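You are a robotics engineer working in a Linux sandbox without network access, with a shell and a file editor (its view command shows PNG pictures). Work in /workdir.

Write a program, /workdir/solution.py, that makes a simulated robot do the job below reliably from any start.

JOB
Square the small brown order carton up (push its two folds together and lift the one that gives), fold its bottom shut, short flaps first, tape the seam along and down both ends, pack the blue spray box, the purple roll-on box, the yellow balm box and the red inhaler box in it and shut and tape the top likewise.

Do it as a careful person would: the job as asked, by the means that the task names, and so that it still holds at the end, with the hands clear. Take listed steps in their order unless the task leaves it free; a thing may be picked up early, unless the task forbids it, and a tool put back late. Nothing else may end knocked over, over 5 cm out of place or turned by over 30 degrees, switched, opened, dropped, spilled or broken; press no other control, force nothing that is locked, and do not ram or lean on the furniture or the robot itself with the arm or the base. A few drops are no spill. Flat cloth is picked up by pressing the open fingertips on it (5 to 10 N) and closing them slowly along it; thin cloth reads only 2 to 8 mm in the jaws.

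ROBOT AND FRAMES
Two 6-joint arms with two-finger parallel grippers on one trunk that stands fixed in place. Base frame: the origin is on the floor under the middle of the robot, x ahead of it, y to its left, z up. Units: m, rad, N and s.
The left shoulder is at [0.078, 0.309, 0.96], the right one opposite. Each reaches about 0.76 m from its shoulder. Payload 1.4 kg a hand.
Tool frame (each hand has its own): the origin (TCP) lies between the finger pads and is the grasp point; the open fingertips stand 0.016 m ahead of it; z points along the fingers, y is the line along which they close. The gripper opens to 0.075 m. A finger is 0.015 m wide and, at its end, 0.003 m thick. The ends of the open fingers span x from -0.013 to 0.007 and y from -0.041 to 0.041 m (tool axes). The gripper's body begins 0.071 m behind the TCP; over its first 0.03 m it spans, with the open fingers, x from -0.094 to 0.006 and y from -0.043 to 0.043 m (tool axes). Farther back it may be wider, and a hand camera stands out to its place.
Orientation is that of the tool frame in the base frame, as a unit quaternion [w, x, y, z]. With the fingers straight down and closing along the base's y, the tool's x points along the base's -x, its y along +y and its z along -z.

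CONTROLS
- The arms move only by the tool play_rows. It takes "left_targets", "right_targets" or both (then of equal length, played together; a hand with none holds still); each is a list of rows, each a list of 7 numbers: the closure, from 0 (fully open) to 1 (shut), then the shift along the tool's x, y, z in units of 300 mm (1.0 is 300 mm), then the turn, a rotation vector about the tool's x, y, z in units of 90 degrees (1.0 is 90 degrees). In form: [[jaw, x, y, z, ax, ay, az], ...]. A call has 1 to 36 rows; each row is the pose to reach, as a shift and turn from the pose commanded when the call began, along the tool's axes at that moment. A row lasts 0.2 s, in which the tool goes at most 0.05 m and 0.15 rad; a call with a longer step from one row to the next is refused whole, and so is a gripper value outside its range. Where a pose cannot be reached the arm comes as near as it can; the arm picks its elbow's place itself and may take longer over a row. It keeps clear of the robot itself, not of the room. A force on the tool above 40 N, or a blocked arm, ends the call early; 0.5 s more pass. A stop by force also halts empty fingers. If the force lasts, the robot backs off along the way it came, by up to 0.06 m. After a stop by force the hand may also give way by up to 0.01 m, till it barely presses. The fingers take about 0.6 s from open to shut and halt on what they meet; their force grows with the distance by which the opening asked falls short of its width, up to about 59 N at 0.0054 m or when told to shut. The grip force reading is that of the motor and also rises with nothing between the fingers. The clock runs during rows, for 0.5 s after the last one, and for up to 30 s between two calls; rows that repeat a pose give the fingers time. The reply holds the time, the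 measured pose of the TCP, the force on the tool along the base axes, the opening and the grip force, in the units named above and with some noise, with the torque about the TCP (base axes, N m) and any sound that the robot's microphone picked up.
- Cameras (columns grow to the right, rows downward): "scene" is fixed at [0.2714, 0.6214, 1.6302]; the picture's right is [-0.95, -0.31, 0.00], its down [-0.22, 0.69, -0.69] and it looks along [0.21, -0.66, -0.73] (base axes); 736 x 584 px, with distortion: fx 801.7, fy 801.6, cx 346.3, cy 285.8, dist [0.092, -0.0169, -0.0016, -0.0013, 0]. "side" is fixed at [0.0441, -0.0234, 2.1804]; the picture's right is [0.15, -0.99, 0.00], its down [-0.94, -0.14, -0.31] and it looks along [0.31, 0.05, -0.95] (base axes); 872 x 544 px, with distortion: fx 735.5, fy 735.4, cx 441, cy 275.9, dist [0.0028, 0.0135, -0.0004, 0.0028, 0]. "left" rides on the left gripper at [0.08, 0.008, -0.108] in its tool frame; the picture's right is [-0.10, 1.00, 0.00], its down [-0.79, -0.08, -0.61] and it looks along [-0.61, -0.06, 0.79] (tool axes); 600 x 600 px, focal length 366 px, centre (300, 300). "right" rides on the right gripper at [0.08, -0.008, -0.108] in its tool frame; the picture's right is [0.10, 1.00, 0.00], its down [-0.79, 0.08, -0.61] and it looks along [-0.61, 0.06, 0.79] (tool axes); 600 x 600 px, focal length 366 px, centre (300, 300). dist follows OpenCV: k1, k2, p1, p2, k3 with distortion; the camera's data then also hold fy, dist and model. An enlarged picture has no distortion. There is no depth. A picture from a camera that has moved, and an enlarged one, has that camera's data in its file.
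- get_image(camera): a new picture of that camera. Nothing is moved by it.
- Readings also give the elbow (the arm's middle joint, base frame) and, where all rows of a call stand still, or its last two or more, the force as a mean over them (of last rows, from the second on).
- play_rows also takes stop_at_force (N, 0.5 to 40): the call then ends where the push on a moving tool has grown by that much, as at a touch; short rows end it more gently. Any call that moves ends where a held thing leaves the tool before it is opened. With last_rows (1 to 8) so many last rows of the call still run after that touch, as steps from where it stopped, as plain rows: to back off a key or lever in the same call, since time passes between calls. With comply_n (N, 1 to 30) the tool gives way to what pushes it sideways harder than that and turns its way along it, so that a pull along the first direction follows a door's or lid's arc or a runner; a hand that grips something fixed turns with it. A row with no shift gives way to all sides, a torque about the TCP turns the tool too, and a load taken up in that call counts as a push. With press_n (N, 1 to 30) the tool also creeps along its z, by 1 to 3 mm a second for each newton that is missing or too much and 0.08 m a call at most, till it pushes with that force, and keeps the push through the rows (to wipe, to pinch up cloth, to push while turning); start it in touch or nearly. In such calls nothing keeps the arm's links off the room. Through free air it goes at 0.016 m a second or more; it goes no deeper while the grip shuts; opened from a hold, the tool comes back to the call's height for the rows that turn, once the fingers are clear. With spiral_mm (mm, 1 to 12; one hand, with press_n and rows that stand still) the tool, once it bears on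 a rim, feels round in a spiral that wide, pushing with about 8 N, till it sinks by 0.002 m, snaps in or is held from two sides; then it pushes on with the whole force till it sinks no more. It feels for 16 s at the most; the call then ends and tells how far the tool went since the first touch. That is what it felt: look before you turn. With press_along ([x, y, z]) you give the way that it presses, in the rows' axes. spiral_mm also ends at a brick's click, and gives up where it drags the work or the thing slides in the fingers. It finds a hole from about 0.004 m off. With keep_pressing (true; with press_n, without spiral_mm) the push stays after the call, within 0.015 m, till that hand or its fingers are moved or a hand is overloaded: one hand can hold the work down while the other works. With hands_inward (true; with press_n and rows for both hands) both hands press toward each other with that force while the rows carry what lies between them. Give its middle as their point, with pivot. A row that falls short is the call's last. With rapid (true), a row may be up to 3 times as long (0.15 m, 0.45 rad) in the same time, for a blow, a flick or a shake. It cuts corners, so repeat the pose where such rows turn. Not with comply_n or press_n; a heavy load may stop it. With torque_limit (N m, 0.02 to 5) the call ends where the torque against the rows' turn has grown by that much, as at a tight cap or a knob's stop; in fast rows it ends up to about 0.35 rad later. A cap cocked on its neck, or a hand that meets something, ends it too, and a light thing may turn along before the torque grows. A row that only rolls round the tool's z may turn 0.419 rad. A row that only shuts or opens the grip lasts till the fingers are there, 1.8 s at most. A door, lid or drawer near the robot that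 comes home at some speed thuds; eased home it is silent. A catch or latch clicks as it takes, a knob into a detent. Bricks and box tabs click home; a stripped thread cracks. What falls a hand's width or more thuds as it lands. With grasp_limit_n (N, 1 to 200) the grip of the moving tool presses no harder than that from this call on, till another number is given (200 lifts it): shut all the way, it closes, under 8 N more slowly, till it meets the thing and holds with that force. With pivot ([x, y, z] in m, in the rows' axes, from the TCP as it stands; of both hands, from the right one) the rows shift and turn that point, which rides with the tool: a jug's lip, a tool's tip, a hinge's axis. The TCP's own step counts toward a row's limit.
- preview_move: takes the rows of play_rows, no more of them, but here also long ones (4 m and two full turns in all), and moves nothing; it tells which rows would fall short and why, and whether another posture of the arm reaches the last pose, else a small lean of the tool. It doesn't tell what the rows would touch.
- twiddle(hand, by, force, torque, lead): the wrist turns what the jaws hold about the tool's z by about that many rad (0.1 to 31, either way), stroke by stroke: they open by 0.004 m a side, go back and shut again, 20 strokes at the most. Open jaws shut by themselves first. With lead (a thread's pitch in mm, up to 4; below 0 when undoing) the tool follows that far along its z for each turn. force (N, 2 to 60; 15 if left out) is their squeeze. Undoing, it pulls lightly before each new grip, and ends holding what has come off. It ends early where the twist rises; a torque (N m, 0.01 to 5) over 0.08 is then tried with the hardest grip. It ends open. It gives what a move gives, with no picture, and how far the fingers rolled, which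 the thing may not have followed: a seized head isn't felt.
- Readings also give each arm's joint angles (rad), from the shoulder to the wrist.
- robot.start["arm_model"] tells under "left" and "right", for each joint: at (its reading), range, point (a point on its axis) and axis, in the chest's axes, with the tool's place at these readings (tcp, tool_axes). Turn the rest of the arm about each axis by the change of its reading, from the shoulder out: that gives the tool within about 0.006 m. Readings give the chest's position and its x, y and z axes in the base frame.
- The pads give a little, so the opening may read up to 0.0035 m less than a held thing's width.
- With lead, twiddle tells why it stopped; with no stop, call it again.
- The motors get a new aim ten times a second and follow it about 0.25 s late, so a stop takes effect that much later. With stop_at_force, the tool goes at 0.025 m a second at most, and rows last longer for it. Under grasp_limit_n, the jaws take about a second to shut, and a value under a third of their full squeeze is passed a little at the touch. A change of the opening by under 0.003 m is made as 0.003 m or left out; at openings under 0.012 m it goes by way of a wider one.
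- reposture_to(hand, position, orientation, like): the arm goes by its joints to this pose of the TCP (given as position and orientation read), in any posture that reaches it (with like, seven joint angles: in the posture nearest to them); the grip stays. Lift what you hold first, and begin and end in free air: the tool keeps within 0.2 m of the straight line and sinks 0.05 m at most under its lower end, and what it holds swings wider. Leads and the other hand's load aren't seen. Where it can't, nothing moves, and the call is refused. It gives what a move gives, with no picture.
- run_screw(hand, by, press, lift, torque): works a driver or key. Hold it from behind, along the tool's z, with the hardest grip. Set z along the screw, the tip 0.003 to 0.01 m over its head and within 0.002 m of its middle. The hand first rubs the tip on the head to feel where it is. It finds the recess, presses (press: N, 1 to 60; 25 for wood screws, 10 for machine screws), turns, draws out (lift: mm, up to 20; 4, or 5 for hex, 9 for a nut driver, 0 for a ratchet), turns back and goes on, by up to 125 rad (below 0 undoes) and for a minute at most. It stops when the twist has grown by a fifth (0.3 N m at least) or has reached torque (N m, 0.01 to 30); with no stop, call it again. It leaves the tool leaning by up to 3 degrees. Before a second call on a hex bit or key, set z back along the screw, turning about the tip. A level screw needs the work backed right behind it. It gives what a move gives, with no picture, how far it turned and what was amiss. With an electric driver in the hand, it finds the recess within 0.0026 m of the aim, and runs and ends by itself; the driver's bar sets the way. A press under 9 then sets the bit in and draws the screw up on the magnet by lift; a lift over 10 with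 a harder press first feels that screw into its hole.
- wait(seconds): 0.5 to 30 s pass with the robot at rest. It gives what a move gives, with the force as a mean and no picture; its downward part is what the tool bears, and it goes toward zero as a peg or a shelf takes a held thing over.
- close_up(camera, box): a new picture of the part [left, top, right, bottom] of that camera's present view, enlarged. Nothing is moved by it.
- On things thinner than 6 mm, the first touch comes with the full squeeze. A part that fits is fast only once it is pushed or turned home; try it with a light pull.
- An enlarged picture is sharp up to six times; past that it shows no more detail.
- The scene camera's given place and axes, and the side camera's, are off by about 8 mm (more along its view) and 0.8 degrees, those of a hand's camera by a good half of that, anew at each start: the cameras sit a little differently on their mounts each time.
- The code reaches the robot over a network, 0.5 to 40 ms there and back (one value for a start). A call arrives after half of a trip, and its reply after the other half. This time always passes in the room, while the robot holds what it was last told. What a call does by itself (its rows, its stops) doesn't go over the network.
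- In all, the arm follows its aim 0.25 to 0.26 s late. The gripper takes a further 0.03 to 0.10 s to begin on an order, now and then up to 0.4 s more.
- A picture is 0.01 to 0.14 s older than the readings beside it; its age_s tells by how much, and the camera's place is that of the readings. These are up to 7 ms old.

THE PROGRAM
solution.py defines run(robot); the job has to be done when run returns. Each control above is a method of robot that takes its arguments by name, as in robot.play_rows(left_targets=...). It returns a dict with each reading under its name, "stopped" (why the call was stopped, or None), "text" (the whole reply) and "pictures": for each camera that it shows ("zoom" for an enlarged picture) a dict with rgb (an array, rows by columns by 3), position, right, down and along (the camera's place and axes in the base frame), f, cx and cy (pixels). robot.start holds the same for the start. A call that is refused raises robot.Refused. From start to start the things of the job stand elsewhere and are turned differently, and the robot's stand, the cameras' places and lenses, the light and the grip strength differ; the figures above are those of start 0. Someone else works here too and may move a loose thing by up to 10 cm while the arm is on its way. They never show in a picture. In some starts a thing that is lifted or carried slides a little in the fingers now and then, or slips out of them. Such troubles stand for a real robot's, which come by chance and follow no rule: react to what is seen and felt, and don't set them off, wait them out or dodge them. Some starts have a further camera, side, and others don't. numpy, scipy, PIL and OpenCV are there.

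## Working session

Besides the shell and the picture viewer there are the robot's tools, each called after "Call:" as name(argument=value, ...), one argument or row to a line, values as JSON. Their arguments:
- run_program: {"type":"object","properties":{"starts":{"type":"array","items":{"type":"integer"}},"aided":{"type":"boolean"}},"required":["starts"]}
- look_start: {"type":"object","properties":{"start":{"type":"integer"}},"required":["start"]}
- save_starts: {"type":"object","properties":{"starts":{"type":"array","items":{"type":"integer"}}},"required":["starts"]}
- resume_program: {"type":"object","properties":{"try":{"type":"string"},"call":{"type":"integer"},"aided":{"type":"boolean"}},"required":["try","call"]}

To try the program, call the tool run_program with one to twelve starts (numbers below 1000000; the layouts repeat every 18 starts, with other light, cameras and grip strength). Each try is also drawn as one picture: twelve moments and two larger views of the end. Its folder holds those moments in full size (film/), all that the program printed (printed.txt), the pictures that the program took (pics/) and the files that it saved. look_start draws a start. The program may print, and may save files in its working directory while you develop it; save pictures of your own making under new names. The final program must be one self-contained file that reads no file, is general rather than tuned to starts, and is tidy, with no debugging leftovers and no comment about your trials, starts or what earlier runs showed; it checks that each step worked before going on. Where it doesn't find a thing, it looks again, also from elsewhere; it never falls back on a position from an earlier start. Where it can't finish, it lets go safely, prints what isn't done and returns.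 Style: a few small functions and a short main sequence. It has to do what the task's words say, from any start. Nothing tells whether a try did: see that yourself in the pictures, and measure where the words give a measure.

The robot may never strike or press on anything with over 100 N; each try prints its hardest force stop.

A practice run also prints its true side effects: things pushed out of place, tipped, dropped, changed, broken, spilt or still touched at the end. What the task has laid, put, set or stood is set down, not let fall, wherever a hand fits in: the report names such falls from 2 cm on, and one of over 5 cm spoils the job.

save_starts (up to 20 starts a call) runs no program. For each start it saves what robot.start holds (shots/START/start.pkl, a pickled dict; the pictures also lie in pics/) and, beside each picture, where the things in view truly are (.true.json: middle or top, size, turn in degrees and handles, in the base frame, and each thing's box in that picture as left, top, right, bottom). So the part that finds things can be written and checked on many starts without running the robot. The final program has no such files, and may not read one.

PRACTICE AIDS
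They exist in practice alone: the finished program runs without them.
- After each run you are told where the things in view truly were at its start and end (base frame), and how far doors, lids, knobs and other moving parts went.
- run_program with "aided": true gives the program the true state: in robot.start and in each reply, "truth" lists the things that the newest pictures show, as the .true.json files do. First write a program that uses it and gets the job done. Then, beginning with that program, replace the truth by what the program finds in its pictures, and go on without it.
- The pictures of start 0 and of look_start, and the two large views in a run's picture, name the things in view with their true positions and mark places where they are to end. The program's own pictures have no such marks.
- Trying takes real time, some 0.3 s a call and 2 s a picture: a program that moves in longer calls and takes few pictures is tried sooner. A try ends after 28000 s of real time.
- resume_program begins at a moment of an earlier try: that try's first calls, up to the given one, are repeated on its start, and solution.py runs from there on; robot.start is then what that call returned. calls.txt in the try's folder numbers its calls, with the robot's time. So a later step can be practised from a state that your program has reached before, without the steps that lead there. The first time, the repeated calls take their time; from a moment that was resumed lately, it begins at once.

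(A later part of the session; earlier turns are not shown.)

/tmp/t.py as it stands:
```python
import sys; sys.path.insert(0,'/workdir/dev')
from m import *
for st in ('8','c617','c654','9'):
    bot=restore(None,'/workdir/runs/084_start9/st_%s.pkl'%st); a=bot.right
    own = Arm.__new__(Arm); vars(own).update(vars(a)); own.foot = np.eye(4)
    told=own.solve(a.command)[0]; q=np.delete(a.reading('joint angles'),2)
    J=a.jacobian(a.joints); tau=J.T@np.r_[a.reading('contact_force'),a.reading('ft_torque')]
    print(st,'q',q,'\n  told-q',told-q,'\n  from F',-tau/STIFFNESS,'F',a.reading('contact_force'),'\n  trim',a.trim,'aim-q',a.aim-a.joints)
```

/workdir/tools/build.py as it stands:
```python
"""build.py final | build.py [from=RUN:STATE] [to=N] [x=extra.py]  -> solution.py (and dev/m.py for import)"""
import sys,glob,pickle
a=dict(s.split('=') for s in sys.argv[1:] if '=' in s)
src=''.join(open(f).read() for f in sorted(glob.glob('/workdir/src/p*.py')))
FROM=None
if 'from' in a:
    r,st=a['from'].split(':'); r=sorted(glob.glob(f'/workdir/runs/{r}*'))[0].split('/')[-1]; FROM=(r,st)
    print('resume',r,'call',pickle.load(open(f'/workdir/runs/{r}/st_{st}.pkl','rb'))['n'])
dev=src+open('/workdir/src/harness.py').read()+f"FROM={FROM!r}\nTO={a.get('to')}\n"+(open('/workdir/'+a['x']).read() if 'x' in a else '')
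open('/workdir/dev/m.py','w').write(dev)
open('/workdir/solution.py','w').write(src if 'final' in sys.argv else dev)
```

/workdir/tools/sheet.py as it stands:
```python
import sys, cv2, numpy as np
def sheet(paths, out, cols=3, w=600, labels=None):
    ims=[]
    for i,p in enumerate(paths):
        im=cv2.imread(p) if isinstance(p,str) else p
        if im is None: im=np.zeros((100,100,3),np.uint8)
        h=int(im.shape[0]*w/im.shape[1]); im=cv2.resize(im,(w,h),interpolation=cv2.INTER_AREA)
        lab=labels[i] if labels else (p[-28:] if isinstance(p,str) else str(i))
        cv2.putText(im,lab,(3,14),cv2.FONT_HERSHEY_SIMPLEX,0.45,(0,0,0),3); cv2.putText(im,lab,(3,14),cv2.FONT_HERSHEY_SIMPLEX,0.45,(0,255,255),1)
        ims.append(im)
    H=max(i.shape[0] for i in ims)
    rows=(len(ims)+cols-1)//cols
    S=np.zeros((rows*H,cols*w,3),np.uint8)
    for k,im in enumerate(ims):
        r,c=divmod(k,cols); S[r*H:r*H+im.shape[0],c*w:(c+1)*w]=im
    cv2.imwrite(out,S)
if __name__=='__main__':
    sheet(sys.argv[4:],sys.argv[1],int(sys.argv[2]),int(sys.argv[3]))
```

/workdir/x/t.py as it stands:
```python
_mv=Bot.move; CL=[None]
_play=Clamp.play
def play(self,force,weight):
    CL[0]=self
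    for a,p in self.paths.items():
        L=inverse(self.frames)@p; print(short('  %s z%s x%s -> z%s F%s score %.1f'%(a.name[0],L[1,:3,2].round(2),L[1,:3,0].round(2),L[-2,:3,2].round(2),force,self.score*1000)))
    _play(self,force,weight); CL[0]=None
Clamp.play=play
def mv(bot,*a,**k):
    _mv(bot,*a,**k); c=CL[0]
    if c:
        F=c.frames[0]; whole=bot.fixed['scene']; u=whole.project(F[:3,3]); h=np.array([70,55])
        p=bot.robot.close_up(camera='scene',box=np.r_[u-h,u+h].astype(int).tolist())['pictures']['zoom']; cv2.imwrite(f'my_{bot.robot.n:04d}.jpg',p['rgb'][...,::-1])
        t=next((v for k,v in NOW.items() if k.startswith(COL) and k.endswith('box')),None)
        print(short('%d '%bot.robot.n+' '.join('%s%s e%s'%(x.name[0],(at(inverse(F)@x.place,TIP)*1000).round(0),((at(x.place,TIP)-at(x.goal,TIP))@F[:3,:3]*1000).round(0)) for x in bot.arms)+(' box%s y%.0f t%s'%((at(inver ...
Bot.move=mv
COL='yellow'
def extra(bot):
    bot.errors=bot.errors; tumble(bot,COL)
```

```bash
cd /workdir && sed -i 's/L=inverse(self.frames)@p/L=np.linalg.inv(self.frames)@p/' x/t.py && python3 tools/build.py from=097_start8:c108 x=x/t.py && cat src/p1*.py src/p2*.py
```

```text
resume 097_start8 call 108
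"""Erects an order carton, tapes its bottom, packs four boxes and tapes its top.

Lengths are in metres, forces in newtons, joint angles in radians and all other angles in
degrees. A pose is a 4 x 4 matrix in the base frame. A shape is a set of blocks, given as
(poses, half sizes).
"""
import contextlib
import functools
import itertools

import cv2
import numpy as np
from scipy.linalg import block_diag
from scipy.spatial.transform import Rotation

X, Y, Z = np.eye(3)
TABLE = 0.74


class Trouble(Exception):
    """A step did not work."""


def check(condition, complaint):
    if not condition:
        raise Trouble(complaint)


# ---------------------------------------------------------------------------- geometry

def unit(v):
    return np.asarray(v, float) / np.linalg.norm(v)


def wrap(angle, period=360):
    return (angle + period / 2) % period - period / 2


def way(heading):
    return np.stack([np.cos(np.radians(heading)), np.sin(np.radians(heading)), 0 * heading], -1)


def heading_of(v):
    return np.degrees(np.arctan2(v[1], v[0]))


def rotation(vector):
    return cv2.Rodrigues(np.asarray(vector, float))[0]


def rotation_vector(R):
    return Rotation.from_matrix(R[:3, :3]).as_rotvec()


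def turn(axis, angle):
    return rotation(unit(axis) * np.radians(angle))


def pose(position, R=np.eye(3)):
    T = np.eye(4)
    T[:3, :3], T[:3, 3] = R, position
    return T


def inverse(T):
    return pose(-T[:3, :3].T @ T[:3, 3], T[:3, :3].T)


def at(T, points):
    return np.asarray(points, float) @ T[:3, :3].T + T[:3, 3]


def shifted(T, shift):
    return pose(T[:3, 3] + shift, T[:3, :3])


def turned(T, axis, angle, about):
    R = turn(axis, angle)
    return pose(about + R @ (T[:3, 3] - about), R @ T[:3, :3])


def nudged(T, x):
    """T shifted by x[:3] and turned by the rotation vector x[3:], in the outer frame's axes."""
    return pose(T[:3, 3] + x[:3], rotation(x[3:6]) @ T[:3, :3])


def difference(A, B):
    """The nudge that leads from A to B."""
    return np.r_[B[:3, 3] - A[:3, 3], rotation_vector(B[:3, :3] @ A[:3, :3].T)]


def steps_between(A, B, length, angle):
    d = difference(A, B)
    return max(np.linalg.norm(d[:3]) / length, np.degrees(np.linalg.norm(d[3:])) / angle)


def line(A, B, count):
    d = difference(A, B)
    return [nudged(A, d * (k + 1) / count) for k in range(count)]


def pointing(z, y):
    """The rotation whose z axis is z and whose y axis is nearest to y."""
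    z = unit(z)
    y = unit(y - z * (y @ z))
    return np.column_stack([np.cross(y, z), y, z])


def facing(heading, pitch, roll=0):
    """A tool that points along heading, pitch below level, with its camera underneath."""
    return turn(Z, heading) @ turn(Y, 90 + pitch) @ turn(Z, roll)


def blocks(*parts):
    """A shape from (pose, size) pairs."""
    return np.array([T for T, _ in parts]), np.array([size for _, size in parts], float) / 2


def moved(shape, T):
    return T @ shape[0], shape[1]


def joined(shapes):
    return tuple(np.concatenate(part) for part in zip(*shapes))


def within(shape, points):
    """Points in the frame of each block."""
    offsets = np.asarray(points)[..., None, :] - shape[0][..., :3, 3]
    return sum(offsets[..., k, None] * shape[0][..., k, :3] for k in range(3))


def gap_to_shape(balls, shape):
    beyond = np.abs(within(shape, balls[..., :3])) - shape[1]
    distance = np.linalg.norm(np.maximum(beyond, 0), axis=-1) + np.minimum(beyond.max(-1), 0)
    return (distance.min(-1) - balls[..., 3]).min(-1)


def gap_to_balls(balls, others):
    a, b = balls[..., :3], others[..., :3]
    squares = (a * a).sum(-1)[..., None] + (b * b).sum(-1)[..., None, :] - 2 * a @ b.swapaxes(-1, -2)
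    return (np.sqrt(np.maximum(squares, 0)) - balls[..., 3:] - others[..., None, :, 3]).min((-1, -2))


def chain(first, last, count):
    """A row of balls, each as x, y, z, radius."""
    return np.linspace(first, last, count)


# ---------------------------------------------------------------------------- the arms

JOINT_LOW = np.array([-2.583, -1.536, 0.035, -1.536, 0.035, -2.059])
JOINT_HIGH = np.array([3.019, 2.059, 3.054, 1.536, 3.106, 2.059])
STIFFNESS = np.array([80, 80, 80, 10, 10, 10])
FRICTION = np.array([0.006, 0.020, 0.017, 0.013, 0.013, 0.013])    # angle by which a joint trails
DROOP = np.array([0, 0.002, 0.004, 0, 0, 0])
BACKLASH = np.radians([0.09, 0.09, 0.03, 0.17, 0.22, 0.25])
JOINT_NOISE = np.radians([0.1, 0.12, 0.12, 0.2, 0.2, 0.2])
CAMERAS = ('left', 'right', 'scene', 'side')
# how far off may be each arm's joints, foot and camera mount, and then each fixed camera
ERROR_SPREAD = np.r_[np.tile([8, 14, 8, 35, 20, 45, 8, 3, 4, 12, 12, 1, 5, 5, 5, 7, 7, 7], 2),
                     np.tile([9, 9, 9, 14, 14, 14], 2)] / 1000
UPPER_ARM, FOREARM, WRIST = 0.264, np.array([0.245, 0, 0.06]), 0.0741
FLANGE_TO_TOOL = pose([0.1662, 0, -0.044], turn(Y, 90))
OPEN = 0.075
TIP = 0.016 * Z
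TRUNK = blocks((pose([0.04, 0, 0.821]), (0.26, 0.88, 0.082)), (pose([-0.03, 0, 1.3]), (0.08, 0.08, 1)),
               (pose([0.06, 0.3, 0.92]), (0.11, 0.11, 0.11)),
               (pose([0.06, -0.3, 0.92]), (0.11, 0.11, 0.11)))
LINK_BALLS = (chain([0, 0, 0.12, 0.042], [0, 0, UPPER_ARM, 0.042], 4),
              chain([0.03, 0, 0.05, 0.04], [0.23, 0, 0.06, 0.034], 7),
              np.array([[0, 0, 0, 0.04], [0.05, 0, 0.03, 0.04], [0.074, 0, 0.07, 0.038]]),
              chain([-0.015, 0, 0, 0.038], [0.015, 0, 0, 0.038], 2))


def hand_balls(opening):
    balls = [chain([-0.044, 0, -0.11, 0.035], [-0.044, 0, -0.14, 0.035], 2),
             chain([0, 0, -0.112, 0.015], [0.06, 0, -0.112, 0.013], 4), [[0.082, 0, -0.112, 0.02]]]
    for side in (-1, 1):
        near, far = side * (opening / 2 + 0.002), side * (opening / 2 + 0.012)
        balls += [chain([0, near, 0.012, 0.005], [-0.006, far, -0.055, 0.013], 6),
                  chain([-0.016, near, -0.003, 0.006], [-0.082, far, -0.06, 0.013], 5),
                  chain([-0.075, side * 0.028, -0.086, 0.021], [-0.012, side * 0.028, -0.086, 0.021], 3)]
    return np.concatenate(balls)


def tip_at(point, R, offset=TIP):
    """The tool pose that puts the fingertips, or another point of the tool, at point."""
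    return pose(point - R @ offset, R)


def meeting_point(inward):
    """The point of the shut fingertips that meets a surface, given the way into it in the tool's axes."""
    return np.array([-0.001, 0, 0.016]) + [0.007, 0.003, 0] * np.clip(5 * inward, -1, 1)


def takes_hold(inward):
    """Whether the fingers' ends meet that surface; their edges and backs would slide on it."""
    roots = np.array([[x, y, -0.05] for x in (0.006, -0.094) for y in (-0.024, 0.024)]) - meeting_point(inward)
    return (roots @ inward).max() < -0.018 and 0.9 * inward[0] + 0.45 * abs(inward[1]) - inward[2] < -0.15


def hinge(axis, angle, offset):
    T = np.zeros(np.shape(angle) + (4, 4))
    i, j = (axis + 1) % 3, (axis + 2) % 3
    T[..., axis, axis] = T[..., 3, 3] = 1
    T[..., i, i] = T[..., j, j] = np.cos(angle)
    T[..., j, i], T[..., i, j] = np.sin(angle), -np.sin(angle)
    T[..., :3, 3] = offset
    return T


class Arm:
    """An arm's geometry, calibration and present orders. Joints and poses are the true ones."""

    def __init__(self, bot, name):
        self.bot, self.name = bot, name
        self.side = 1 if name == 'right' else -1
        self.shoulder = np.array([0.06, -0.3 * self.side, 0.96])
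        self.opening, self.cargo, self.offsets = OPEN, np.zeros((0, 4)), np.zeros(6)
        self.weight, self.held = (np.zeros(3), TIP), None
        self.restart()
        self.lens = inverse(self.command) @ View(bot.readings['pictures'][name]).stated
        self.calibrate(np.zeros(18))

    def calibrate(self, errors):
        """Errors of the six joints, of the arm's foot and of the camera's mount."""
        self.aim, self.offsets = self.aim + errors[:6] - self.offsets, errors[:6]
        self.foot, self.mount = self.fixtures(errors)

    def fixtures(self, errors):
        return nudged(pose(self.shoulder), errors[6:12]) @ pose(-self.shoulder), nudged(self.lens, errors[12:])

    @property
    def stated(self):
        w, x, y, z = self.reading('orientation')
        return pose(self.reading('position'), Rotation.from_quat([x, y, z, w]).as_matrix())

    def restart(self):
        """Takes the place where the arm is as the one it was told."""
        self.lead, self.trim, self.push = np.zeros(6), np.zeros(6), (np.zeros(3), TIP)
        self.command, self.aim = self.stated, self.joints

    def confirm(self):
        """Tells the robot outright to be where it is, since rows only say how to go on from the last one."""
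        position, orientation, like = (self.reading(what).tolist() for what in ('position', 'orientation', 'joint angles'))
        self.command = self.stated
        with contextlib.suppress(self.bot.robot.Refused):
            self.bot.readings = self.bot.robot.reposture_to(hand=self.name, position=position, orientation=orientation, like=like)

    def reading(self, what):
        return np.array(self.bot.readings[self.name + '_' + what])

    @property
    def encoders(self):
        return np.delete(self.reading('joint angles'), 2) - BACKLASH * self.lead / FRICTION

    @property
    def joints(self):
        return self.encoders + self.offsets

    @property
    def place(self):
        return self.tool(self.joints)

    @property
    def busy(self):
        return self.push[0].any() or self.weight[0].any()

    @property
    def goal(self):
        return self.tool(self.aim)

    def links(self, q):
        q = np.moveaxis(np.asarray(q), -1, 0)
        upper = hinge(2, self.side * q[0], self.shoulder) @ hinge(1, q[1], 0.02 * X)
        fore = upper @ hinge(1, q[2] - np.pi / 2, UPPER_ARM * Z)
        wrist = fore @ hinge(1, q[3], FOREARM)
        flange = wrist @ hinge(2, self.side * (np.pi / 2 - q[4]), WRIST * X)
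        return upper, fore, wrist, flange, flange @ hinge(0, self.side * q[5], 0) @ FLANGE_TO_TOOL

    def tool(self, q):
        return self.foot @ self.links(q)[-1]

    def solve(self, T):
        """The joints for one pose or many, and how far they are from their limits."""
        F = inverse(self.foot) @ np.asarray(T) @ inverse(FLANGE_TO_TOOL)
        x, y, z = np.moveaxis(F[..., :3, 3] - self.shoulder, -1, 0)
        azimuth = np.arctan2(y, x)
        M = hinge(2, -azimuth, 0) @ F
        pitch, roll = np.arctan2(-M[..., 2, 0], M[..., 0, 0]), np.arctan2(-M[..., 1, 2], M[..., 1, 1])
        out, up = np.hypot(x, y) - 0.02 - WRIST * np.cos(pitch), z + WRIST * np.sin(pitch)
        a, b, span = UPPER_ARM, np.linalg.norm(FOREARM), np.hypot(out, up)
        bend = np.arccos(np.clip((span ** 2 - a * a - b * b) / (2 * a * b), -1, 1))
        lift = np.arctan2(out, up) - np.arctan2(b * np.sin(bend), a + b * np.cos(bend))
        elbow = bend + np.arctan2(FOREARM[2], FOREARM[0])
        q = np.stack([self.side * azimuth, lift, elbow, wrap(pitch - lift - elbow + np.pi / 2, 2 * np.pi),
                      np.pi / 2 - self.side * np.arcsin(np.clip(M[..., 1, 0], -1, 1)), self.side * roll], -1)
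        room = np.minimum(q - self.offsets - JOINT_LOW, JOINT_HIGH - q + self.offsets).min(-1)
        return q, np.minimum(room, (a + b - span - 0.003) * 10)

    def jacobian(self, q):
        T = self.tool(q + np.r_[np.zeros((1, 6)), 1e-5 * np.eye(6)])
        spin = T[1:, :3, :3] @ T[0, :3, :3].T
        return np.c_[T[1:, :3, 3] - T[0, :3, 3], spin[:, [2, 0, 1], [1, 2, 0]]].T / 1e-5

    def balls(self, q, opening=None):
        hand = np.r_[hand_balls(self.opening if opening is None else opening), self.cargo]
        parts = [np.concatenate([local[:, :3] @ F[..., :3, :3].swapaxes(-1, -2) + F[..., None, :3, 3],
                                 np.broadcast_to(local[:, 3:], F.shape[:-2] + (len(local), 1))], -1)
                 for local, F in zip(LINK_BALLS + (hand,), self.foot @ np.array(self.links(q)))]
        return np.concatenate(parts, -2)

    def clearance(self, q, ignore=(), opening=None, alone=False, touch=None):
        """The gap to the nearest thing not named in ignore; the fingers' ends may meet the shape touch."""
        balls = self.balls(q, opening)
        shapes = [shape for name, shape in self.bot.obstacles.items() if name not in ignore]
        gap = gap_to_shape(balls, joined(shapes + [TRUNK]))
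        upper_arm = np.stack([balls[..., 0, :] + k * (balls[..., 1, :] - balls[..., 0, :]) for k in range(-2, 3)], -2)
        gap = np.minimum(gap, gap_to_balls(balls[..., 16:, :], upper_arm) - 0.025)
        if touch is not None:
            gap = np.minimum(gap, gap_to_shape(balls[..., balls.reshape(-1, *balls.shape[-2:])[0, :, 3] > 0.009, :], touch))
        other = self.bot.left if self.side > 0 else self.bot.right
        return gap if alone else np.minimum(gap, gap_to_balls(balls, other.balls(other.joints)))

    def rate(self, options, alone=True, **how):
        """For each series of poses its least gap, or a tenth of its joints' room; 0.02 is plenty."""
        q, room = self.solve(options)
        scores = np.minimum(room.min(1) / 10, 0.02)
        good = np.flatnonzero(scores > 0)
        for part in np.array_split(good, len(good) // 100 + 1) if len(good) else ():
            scores[part] = np.minimum(scores[part], self.clearance(q[part], alone=alone, **how).min(1))
        return scores

    def choose(self, options, costs=0, **how):
        """The series of poses that has enough room and costs least."""
        options = np.array(options)
        scores = self.rate(options, **how)
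        best = (np.minimum(scores, 0.012) - costs - (scores < 0)).argmax()
        check(scores[best] >= 0, 'the %s arm has no room for its work' % self.name)
        return options[best]

    def raised(self, T, height):
        """T lifted, and leaned outward as far as the wrist needs it."""
        T = shifted(T, height * Z)
        axis = np.cross(T[:3, 3] - self.shoulder, Z)
        options = np.array([turned(T, axis, angle, T[:3, 3]) for angle in range(0, 45, 2)])
        return options[np.minimum(self.solve(options)[1], 0.06).argmax()]

    def order(self, q):
        """The pose to command for the joints q, with friction and loads allowed for."""
        self.lead = np.clip(self.lead + 4 * (q - self.aim), -FRICTION, FRICTION)
        self.aim, R, J = q, self.tool(q)[:3, :3], self.jacobian(q)
        wrench = sum(np.r_[force, np.cross(R @ point, force)] for force, point in (self.weight, self.push))
        strain = self.trim + J.T @ wrench / STIFFNESS
        # an order that lies too far beyond the hand for its force would count as a blocked arm
        strain /= max(1, (np.linalg.norm(J[:3] @ strain) - 0.0033 * np.linalg.norm(wrench[:3])) / 0.052)
        told = q - self.offsets + self.lead * (1 + BACKLASH / FRICTION) - DROOP + strain
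        told[2] = max(told[2], 0.32)
        return self.links(np.clip(told, JOINT_LOW + 0.005, JOINT_HIGH - 0.005))[-1]

    def correct(self, ignore=()):
        """Adds what the arm is short of its goal to its orders, except along the ways that it pushes."""
        J = self.jacobian(self.aim)
        miss = J @ (self.aim - self.joints)
        swing = np.cross(miss[3:], self.goal[:3, :3] @ self.push[1])
        for direction in ignore:
            miss[:3] -= ((miss[:3] + swing) @ direction) * direction
        short = np.linalg.solve(J, miss)
        short[np.abs(short) < 0.002] = 0
        back = short * self.lead < 0
        self.trim += np.where(back, 0.4, 0.8) * short
        self.trim *= min(1, 0.05 / max(np.linalg.norm(J[:3] @ self.trim), 1e-9))
        self.lead = np.where(back, np.sign(short) * FRICTION * 0.8, self.lead)
        return np.linalg.norm(miss[:3] + swing)

    def move(self, *poses, **how):
        self.bot.move({self: poses}, **how)

    def move_by(self, shift, **how):
        self.move(shifted(self.goal, shift), **how)

    def settle(self, **how):
        self.bot.settle(self, **how)

    def press(self, force, *poses, point=TIP, **how):
        """Builds up a push on point of the tool, while it goes through the poses."""
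        self.bot.move({self: poses}, pushes={self: (force, point)}, **how)

    def bear(self, grip, balls, middle, weight):
        """Takes on a load; grip is the tool's pose in the frame in which its balls and middle are given."""
        self.grip, self.cargo = grip, np.c_[at(inverse(grip), balls[:, :3]), balls[:, 3]]
        self.weight = (weight * Z, at(inverse(grip), middle))

    def set_jaws(self, opening, **how):
        self.opening = opening
        self.bot.send({self: [self.command]}, **how)

    def travel(self, T, opening=None, ignore=()):
        """Goes to T by a way round all known things."""
        goal, room = self.solve(T)
        check(room > -0.01, 'the %s arm cannot reach a pose' % self.name)
        self.opening = self.opening if opening is None else opening
        self.trim, self.push = np.zeros(6), (np.zeros(3), TIP)
        orders = []
        for q in route(lambda q: self.clearance(q, ignore), self.aim, goal):
            count = int(np.abs(q - self.aim).max() / 0.1) + 1
            orders += [self.order(step) for step in np.linspace(self.aim, q, count + 1)[1:]]
        self.bot.send({self: orders})


def route(clearance, start, goal, margin=0.025):
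    """Waypoints in joint space from start to goal, by way of up to two random postures."""
    ends = np.array([start, goal])
    tight = clearance(ends) - 0.003

    def free(a, b):
        q = np.linspace(a, b, int(np.abs(b - a).max() / 0.04) + 2)
        needed = (tight + 0.06 * np.abs(q[:, None] - ends).max(-1)).min(-1)
        return (clearance(q) > np.minimum(needed, margin)).all()

    def length(*path):
        return np.linalg.norm(np.diff([start, *path, goal], axis=0) * [2, 2, 2, 1, 1, 0.5], axis=1).sum()

    if free(start, goal):
        return [goal]
    random = np.random.default_rng(0)
    for spread in (0.15, 0.25, 0.35, 0.5, 0.5, 0.7):
        vias = start + random.uniform(-0.2, 1.2, (80, 1)).clip(0, 1) * (goal - start)
        vias = np.clip(vias + random.normal(0, spread, vias.shape), JOINT_LOW + 0.15, JOINT_HIGH - 0.15)
        vias = sorted(vias[(clearance(vias) > margin) & (vias[:, 2] > 0.5)], key=length)
        firsts, lasts = [], []
        for q in vias:
            ways = free(start, q), free(q, goal)
            if all(ways):
                return [q, goal]
            firsts += [q] * int(ways[0])
            lasts += [q] * int(ways[1])
        for a, b in sorted(itertools.product(firsts, lasts), key=lambda pair: length(*pair))[:60]:
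            if free(a, b):
                return [a, b, goal]
    raise Trouble('there is no free way for an arm')


class Bot:
    """Both arms, the cameras and what is known of the things around."""

    def __init__(self, robot):
        self.robot, self.readings = robot, robot.start
        self.arms = self.left, self.right = Arm(self, 'left'), Arm(self, 'right')
        self.obstacles, self.places = {}, {}
        self.errors, self.root = np.zeros(len(ERROR_SPREAD)), np.diag(ERROR_SPREAD)
        self.fixed = {name: View(picture, name) for name, picture in robot.start['pictures'].items()
                      if name in CAMERAS[2:]}
        self.tints, self.flat, self.squeezes = {}, {}, {}
        self.fold, self.flaps, self.lying, self.upright = 2, np.zeros(4), True, False
        self.seams, self.packed = 0, []

    def send(self, orders, **options):
        """Plays commanded poses, given as equally long lists by arm."""
        paths = {arm: [arm.command] for arm in orders}
        for poses in zip(*orders.values()):
            count = int(max(steps_between(paths[arm][-1], T, 0.048, 8.3) for arm, T in zip(orders, poses))) + 1
            for arm, T in zip(orders, poses):
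                paths[arm] += line(paths[arm][-1], T, count)
        for first in range(1, len(next(iter(paths.values()))), 36):
            rows = {}
            for arm, path in paths.items():
                local = inverse(arm.command) @ np.array(path[first:first + 36])
                rows[arm.name + '_targets'] = [
                    [1 - arm.opening / OPEN] + (T[:3, 3] / 0.3).tolist()
                    + (rotation_vector(T) / (np.pi / 2)).tolist() for T in local]
            reply = self.robot.play_rows(**rows, **options)
            for arm, path in paths.items():
                arm.command = path[first:first + 36][-1]
            self.take(reply, len(path) - 1)

    def take(self, reply, rows=1):
        """Notes a reply. A single row that fell short does no harm; any other early end is trouble."""
        self.readings = reply
        short = [arm for arm in self.arms if arm.name + ' hand out of reach' in reply['text']]
        if reply['stopped'] or (short and rows > 1):
            for arm in self.arms:
                arm.restart()
                arm.confirm()
            raise Trouble('a move ended early: %s' % (reply['stopped'] or 'out of reach'))
        for arm in short:
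            arm.confirm()

    def wait(self, seconds):
        self.take(self.robot.wait(seconds=seconds))

    def move(self, paths, step=0.025, angle=6, pushes=None, opening=None):
        """Moves hands together in straight lines through their poses; pushes grow on the way."""
        legs = max(1, *map(len, paths.values()))
        stops = {arm: ([arm.goal, *poses] + [(arm.goal, *poses)[-1]] * legs)[:legs + 1]
                 for arm, poses in paths.items()}
        counts = [int(max(steps_between(T[k], T[k + 1], step, angle) for T in stops.values())) + (3 if pushes else 1)
                  for k in range(legs)]
        plans = {arm: arm.solve(sum((line(T[k], T[k + 1], counts[k]) for k in range(legs)), []))
                 for arm, T in stops.items()}
        for arm, (_, room) in plans.items():
            check(room.min() > -0.04, 'the %s arm cannot follow a path' % arm.name)
        orders = {arm: [] for arm in plans}
        for arm, (joints, _) in plans.items():
            force, point = (pushes or {}).get(arm, arm.push)
            arm.opening = arm.opening if opening is None else opening
            for q, present in zip(joints, np.linspace(arm.push[0], force, len(joints) + 1)[1:]):
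                arm.push = (present, point)
                orders[arm].append(arm.order(q))
        self.send(orders)

    def settle(self, *arms, ignore=(), rounds=3, tolerance=0.0015):
        for _ in range(rounds):
            before = [(arm.lead, arm.trim.copy()) for arm in arms]
            if max([arm.correct(ignore) for arm in arms]) < tolerance:
                for arm, (lead, trim) in zip(arms, before):
                    arm.lead, arm.trim = lead, trim
                return
            self.send({arm: [arm.order(arm.aim)] for arm in arms})

    def eye(self, view, errors):
        """Where the camera of a view was, given the errors of arms and cameras."""
        k = CAMERAS.index(view.camera)
        if view.camera in self.fixed:
            whole = self.fixed[view.camera].stated
            return nudged(whole, errors[24 + 6 * k:][:6]) @ inverse(whole) @ view.stated
        arm, own = self.arms[k], errors[18 * k:][:18]
        foot, mount = arm.fixtures(own)
        return foot @ arm.links(view.encoders + own[:6])[-1] @ mount

    def learn(self, shift, covariance):
        """Improves the calibration; both are given in units of its present doubt."""
        self.errors = self.errors + self.root @ shift
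        self.root = self.root @ np.linalg.cholesky(covariance)
        for k, arm in enumerate(self.arms):
            arm.calibrate(self.errors[18 * k:][:18])
        for view in self.fixed.values():
            view.place = self.eye(view, self.errors)

    def view(self, picture, camera):
        view, k = View(picture, camera, self.tints.get(camera, 1)), CAMERAS.index(camera)
        view.encoders = self.arms[k].encoders if k < 2 else None
        view.place = self.eye(view, self.errors)
        view.rates = np.column_stack([difference(view.place, self.eye(view, self.errors + step)) / 1e-5
                                      for step in 1e-5 * np.eye(len(self.errors))])
        shake = view.rates[:, 18 * k:][:, :6] * JOINT_NOISE if k < 2 else np.zeros((6, 6))
        view.noise = np.linalg.cholesky(shake @ shake.T + 0.0004 ** 2 * np.eye(6))
        balls = np.concatenate([arm.balls(arm.joints)[:-len(arm.cargo) or None] for arm in self.arms])
        view.blockers = np.c_[at(inverse(view.place), balls[:, :3]), balls[:, 3]]
        return view

    def look(self, arm):
        return self.view(self.robot.get_image(camera=arm.name)['pictures'][arm.name], arm.name)

    def look_fixed(self, target=None, radius=0.2):
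        """Views of the fixed cameras, enlarged around target if there is one."""
        views = []
        for name, whole in self.fixed.items():
            if target is None:
                picture = self.robot.get_image(camera=name)['pictures'][name]
            else:
                size = np.array(whole.rgb.shape[1::-1])
                reach = radius * whole.focus[0] / np.linalg.norm(whole.place[:3, 3] - target)
                half = size / 2 * np.clip(2 * reach / size[1], 1 / 6, 0.99)
                middle = np.clip(whole.project(target), half, size - half)
                box = np.r_[middle - half, middle + half].astype(int).tolist()
                picture = self.robot.close_up(camera=name, box=box)['pictures']['zoom']
            views.append(self.view(picture, name))
        return views
```

Call:
resume_program(
  try="097_start8",
  call=108,
  aided=true,
)

```text
start 8: the program ran to its end; ended at 240 s after 35 calls; force stops 0; side effects: none; picture: runs/100_start8/film.png
truly, at the start (base frame, m): small brown order carton middle [0.291, -0.22, 0.742], turned -118.0 degrees; blue spray box middle [0.626, 0.125, 0.757], turned -161.0 degrees; small brown order carton inside top [0.249, -0.198, 0.818], turned -118.0 degrees; purple roll-on box middle [0.493, 0.074, 0.757], turned 119.0 degrees; yellow balm box middle [0.438, -0.086, 0.757], turned 140.0 degrees; red inhaler box middle [0.578, -0.117, 0.757], turned 53.0 degrees; small brown order carton left wall middle [0.303, -0.198, 0.748], turned to 2.0 degrees (shut 90.0, open 0.0); small brown order carton left top flap middle [0.38, -0.239, 0.748], turned to 0.0 degrees (shut 90.0, open 0.0); small brown order carton front top flap middle [0.371, -0.263, 0.742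], turned to 0.0 degrees (shut 90.0, open 0.0); small brown order carton left bottom flap middle [0.225, -0.157, 0.748], turned to 0.0 degrees (shut 90.0, open 0.0); small brown order carton front bottom flap middle [0.21, -0.177, 0.742], turned to 0.0 degrees (shut 90.0, open 0.0); small brown order carton back wall middle [0.22, -0.352, 0.751], turned to 178.0 degrees (shut 90.0, open 0.0); small brown order carton back top flap middle [0.301, -0.395, 0.751], turned to 0.0 degrees (shut 90.0, open 0.0); small brown order carton back bottom flap middle [0.14, -0.309, 0.751], turned to 0.0 degrees (shut 90.0, open 0.0); carton leaflet middle [0.678, -0.233, 0.873], turned -135.0 degrees; red tape gun middle [0.09, -0.545, 0.769], turned -35.0 degrees
truly, at the end (base frame, m): small brown order carton middle [0.288, -0.255, 0.742], turned -115.0 degrees; blue spray box middle [0.626, 0.125, 0.757], turned -161.0 degrees; small brown order carton inside top [0.245, -0.235, 0.818], turned -115.0 degrees; purple roll-on box middle [0.493, 0.074, 0.757], turned 119.0 degrees; yellow balm box middle [0.393, -0.038, 0.757], turned 101.0 degrees; red inhaler box middle [0.578, -0.117, 0.757], turned 53.0 degrees; small brown order carton left top flap middle [0.378, -0.269, 0.748], turned to 0.0 degrees (shut 90.0, open 0.0); small brown order carton left wall middle [0.299, -0.232, 0.748], turned to 2.0 degrees (shut 90.0, open 0.0); small brown order carton front top flap middle [0.371, -0.293, 0.742], turned to 0.1 degrees (shut 90.0, open 0.0); carton leaflet middle [0.679, -0.236, 0.873], turned -135.0 degrees; small brown order carton left bottom flap middle [0.219, -0.195, 0.748], turned to 0.0 degrees (shut 90.0, open 0.0); small brown order carton front bottom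 flap middle [0.205, -0.216, 0.742], turned to 0.1 degrees (shut 90.0, open 0.0); small brown order carton back top flap middle [0.307, -0.429, 0.751], turned to 0.0 degrees (shut 90.0, open 0.0); small brown order carton back wall middle [0.225, -0.39, 0.751], turned to 178.0 degrees (shut 90.0, open 0.0); small brown order carton back bottom flap middle [0.142, -0.352, 0.751], turned to 0.0 degrees (shut 90.0, open 0.0); brown gift tray middle [0.849, 0.141, 0.755], turned -135.0 degrees
truly, parts that move: small brown order carton left wall turns from 90 (shut) to 0 (open) degrees: 2 at the start, 2 to 2 on the way, 2 at the end; small brown order carton left top flap turns from 90 (shut) to 0 (open) degrees: 0 at the start, 0 to 0 on the way, 0 at the end; small brown order carton front top flap turns from 90 (shut) to 0 (open) degrees: 0 at the start, 0 to 0.1 on the way, 0.1 at the end; small brown order carton left bottom flap turns from 90 (shut) to 0 (open) degrees: 0 at the start, 0 to 0 on the way, 0 at the end; small brown order carton front bottom flap turns from 90 (shut) to 0 (open) degrees: 0 at the start, 0 to 0.1 on the way, 0.1 at the end; small brown order carton back wall turns from 90 (shut) to 0 (open) degrees: 178 at the start, 178 to 178 on the way, 178 at the end; small brown order carton back top flap turns from 90 (shut) to 0 (open) degrees: 0 at the start, 0 to 0 on the way, 0 at the end; small brown order carton back bottom flap turns from 90 (shut) to 0 (open) degrees: 0 at the start, 0 to 0 on the way, 0 at the end
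 l z[-0.71 -0.5 -0.5 ] x[-0.24 0.84 -0.49] -> z[-0.71 -0.67 -0.22] F6.5 score 9.7
 r z[0.71 -0.5 -0.5 ] x[0.24 0.84 -0.49] -> z[0.71 -0.67 -0.22] F6.5 score 9.7
118 l[78 15 -2] e[-1 -1 -1] r[-78 17 -1] e[1 0 0] box[-1 -7 -0] y0 t90
123 l[67 11 5] e[-3 -5 6] r[-70 19 -2] e[-1 3 -1] box[-1 -7 -0] y0 t90
125 l[64 9 7] e[-4 -7 9] r[-66 17 1] e[2 1 2] box[-2 -8 -0] y0 t90
127 l[43 4 46] e[-24 -7 29] r[-53 5 34] e[15 -5 18] box[-4 -15 -0] y7 t90
129 l[45 -6 54] e[-23 -3 21] r[-48 -9 53] e[19 -5 20] box[-4 -15 -0] y7 t90
131 l[46 -28 65] e[-21 -5 22] r[-47 -21 59] e[20 2 16] box[-4 -15 -0] y7 t90
133 l[47 -45 63] e[-20 -1 17] r[-46 -48 63] e[22 -5 17] box[-4 -15 -0] y7 t90
135 l[48 -64 54] e[-19 -4 13] r[-46 -61 53] e[21 -1 12] box[-4 -15 -0] y7 t90
137 l[62 -63 51] e[-5 -4 10] r[-64 -64 49] e[4 -4 8] box[-4 -15 -0] y7 t90
139 l[77 -61 99] e[-3 -1 -2] r[-80 -62 96] e[-1 -3 -5] box[-4 -15 -0] y7 t90
  143 tumble yellow [  0.385  -0.037 -78.692] flat 26s
```

```bash
cd /workdir && ls runs/100_start8/ | head -30; python3 tools/sheet.py v/a.png 3 520 runs/100_start8/my_01{18,23,25,27,29,31}.jpg
```

```text
calls.txt
film
film.png
my_0118.jpg
my_0123.jpg
my_0125.jpg
my_0127.jpg
my_0129.jpg
my_0131.jpg
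my_0133.jpg
my_0135.jpg
my_0137.jpg
my_0139.jpg
pics
printed.txt
solution.py
st_c143.pkl
```

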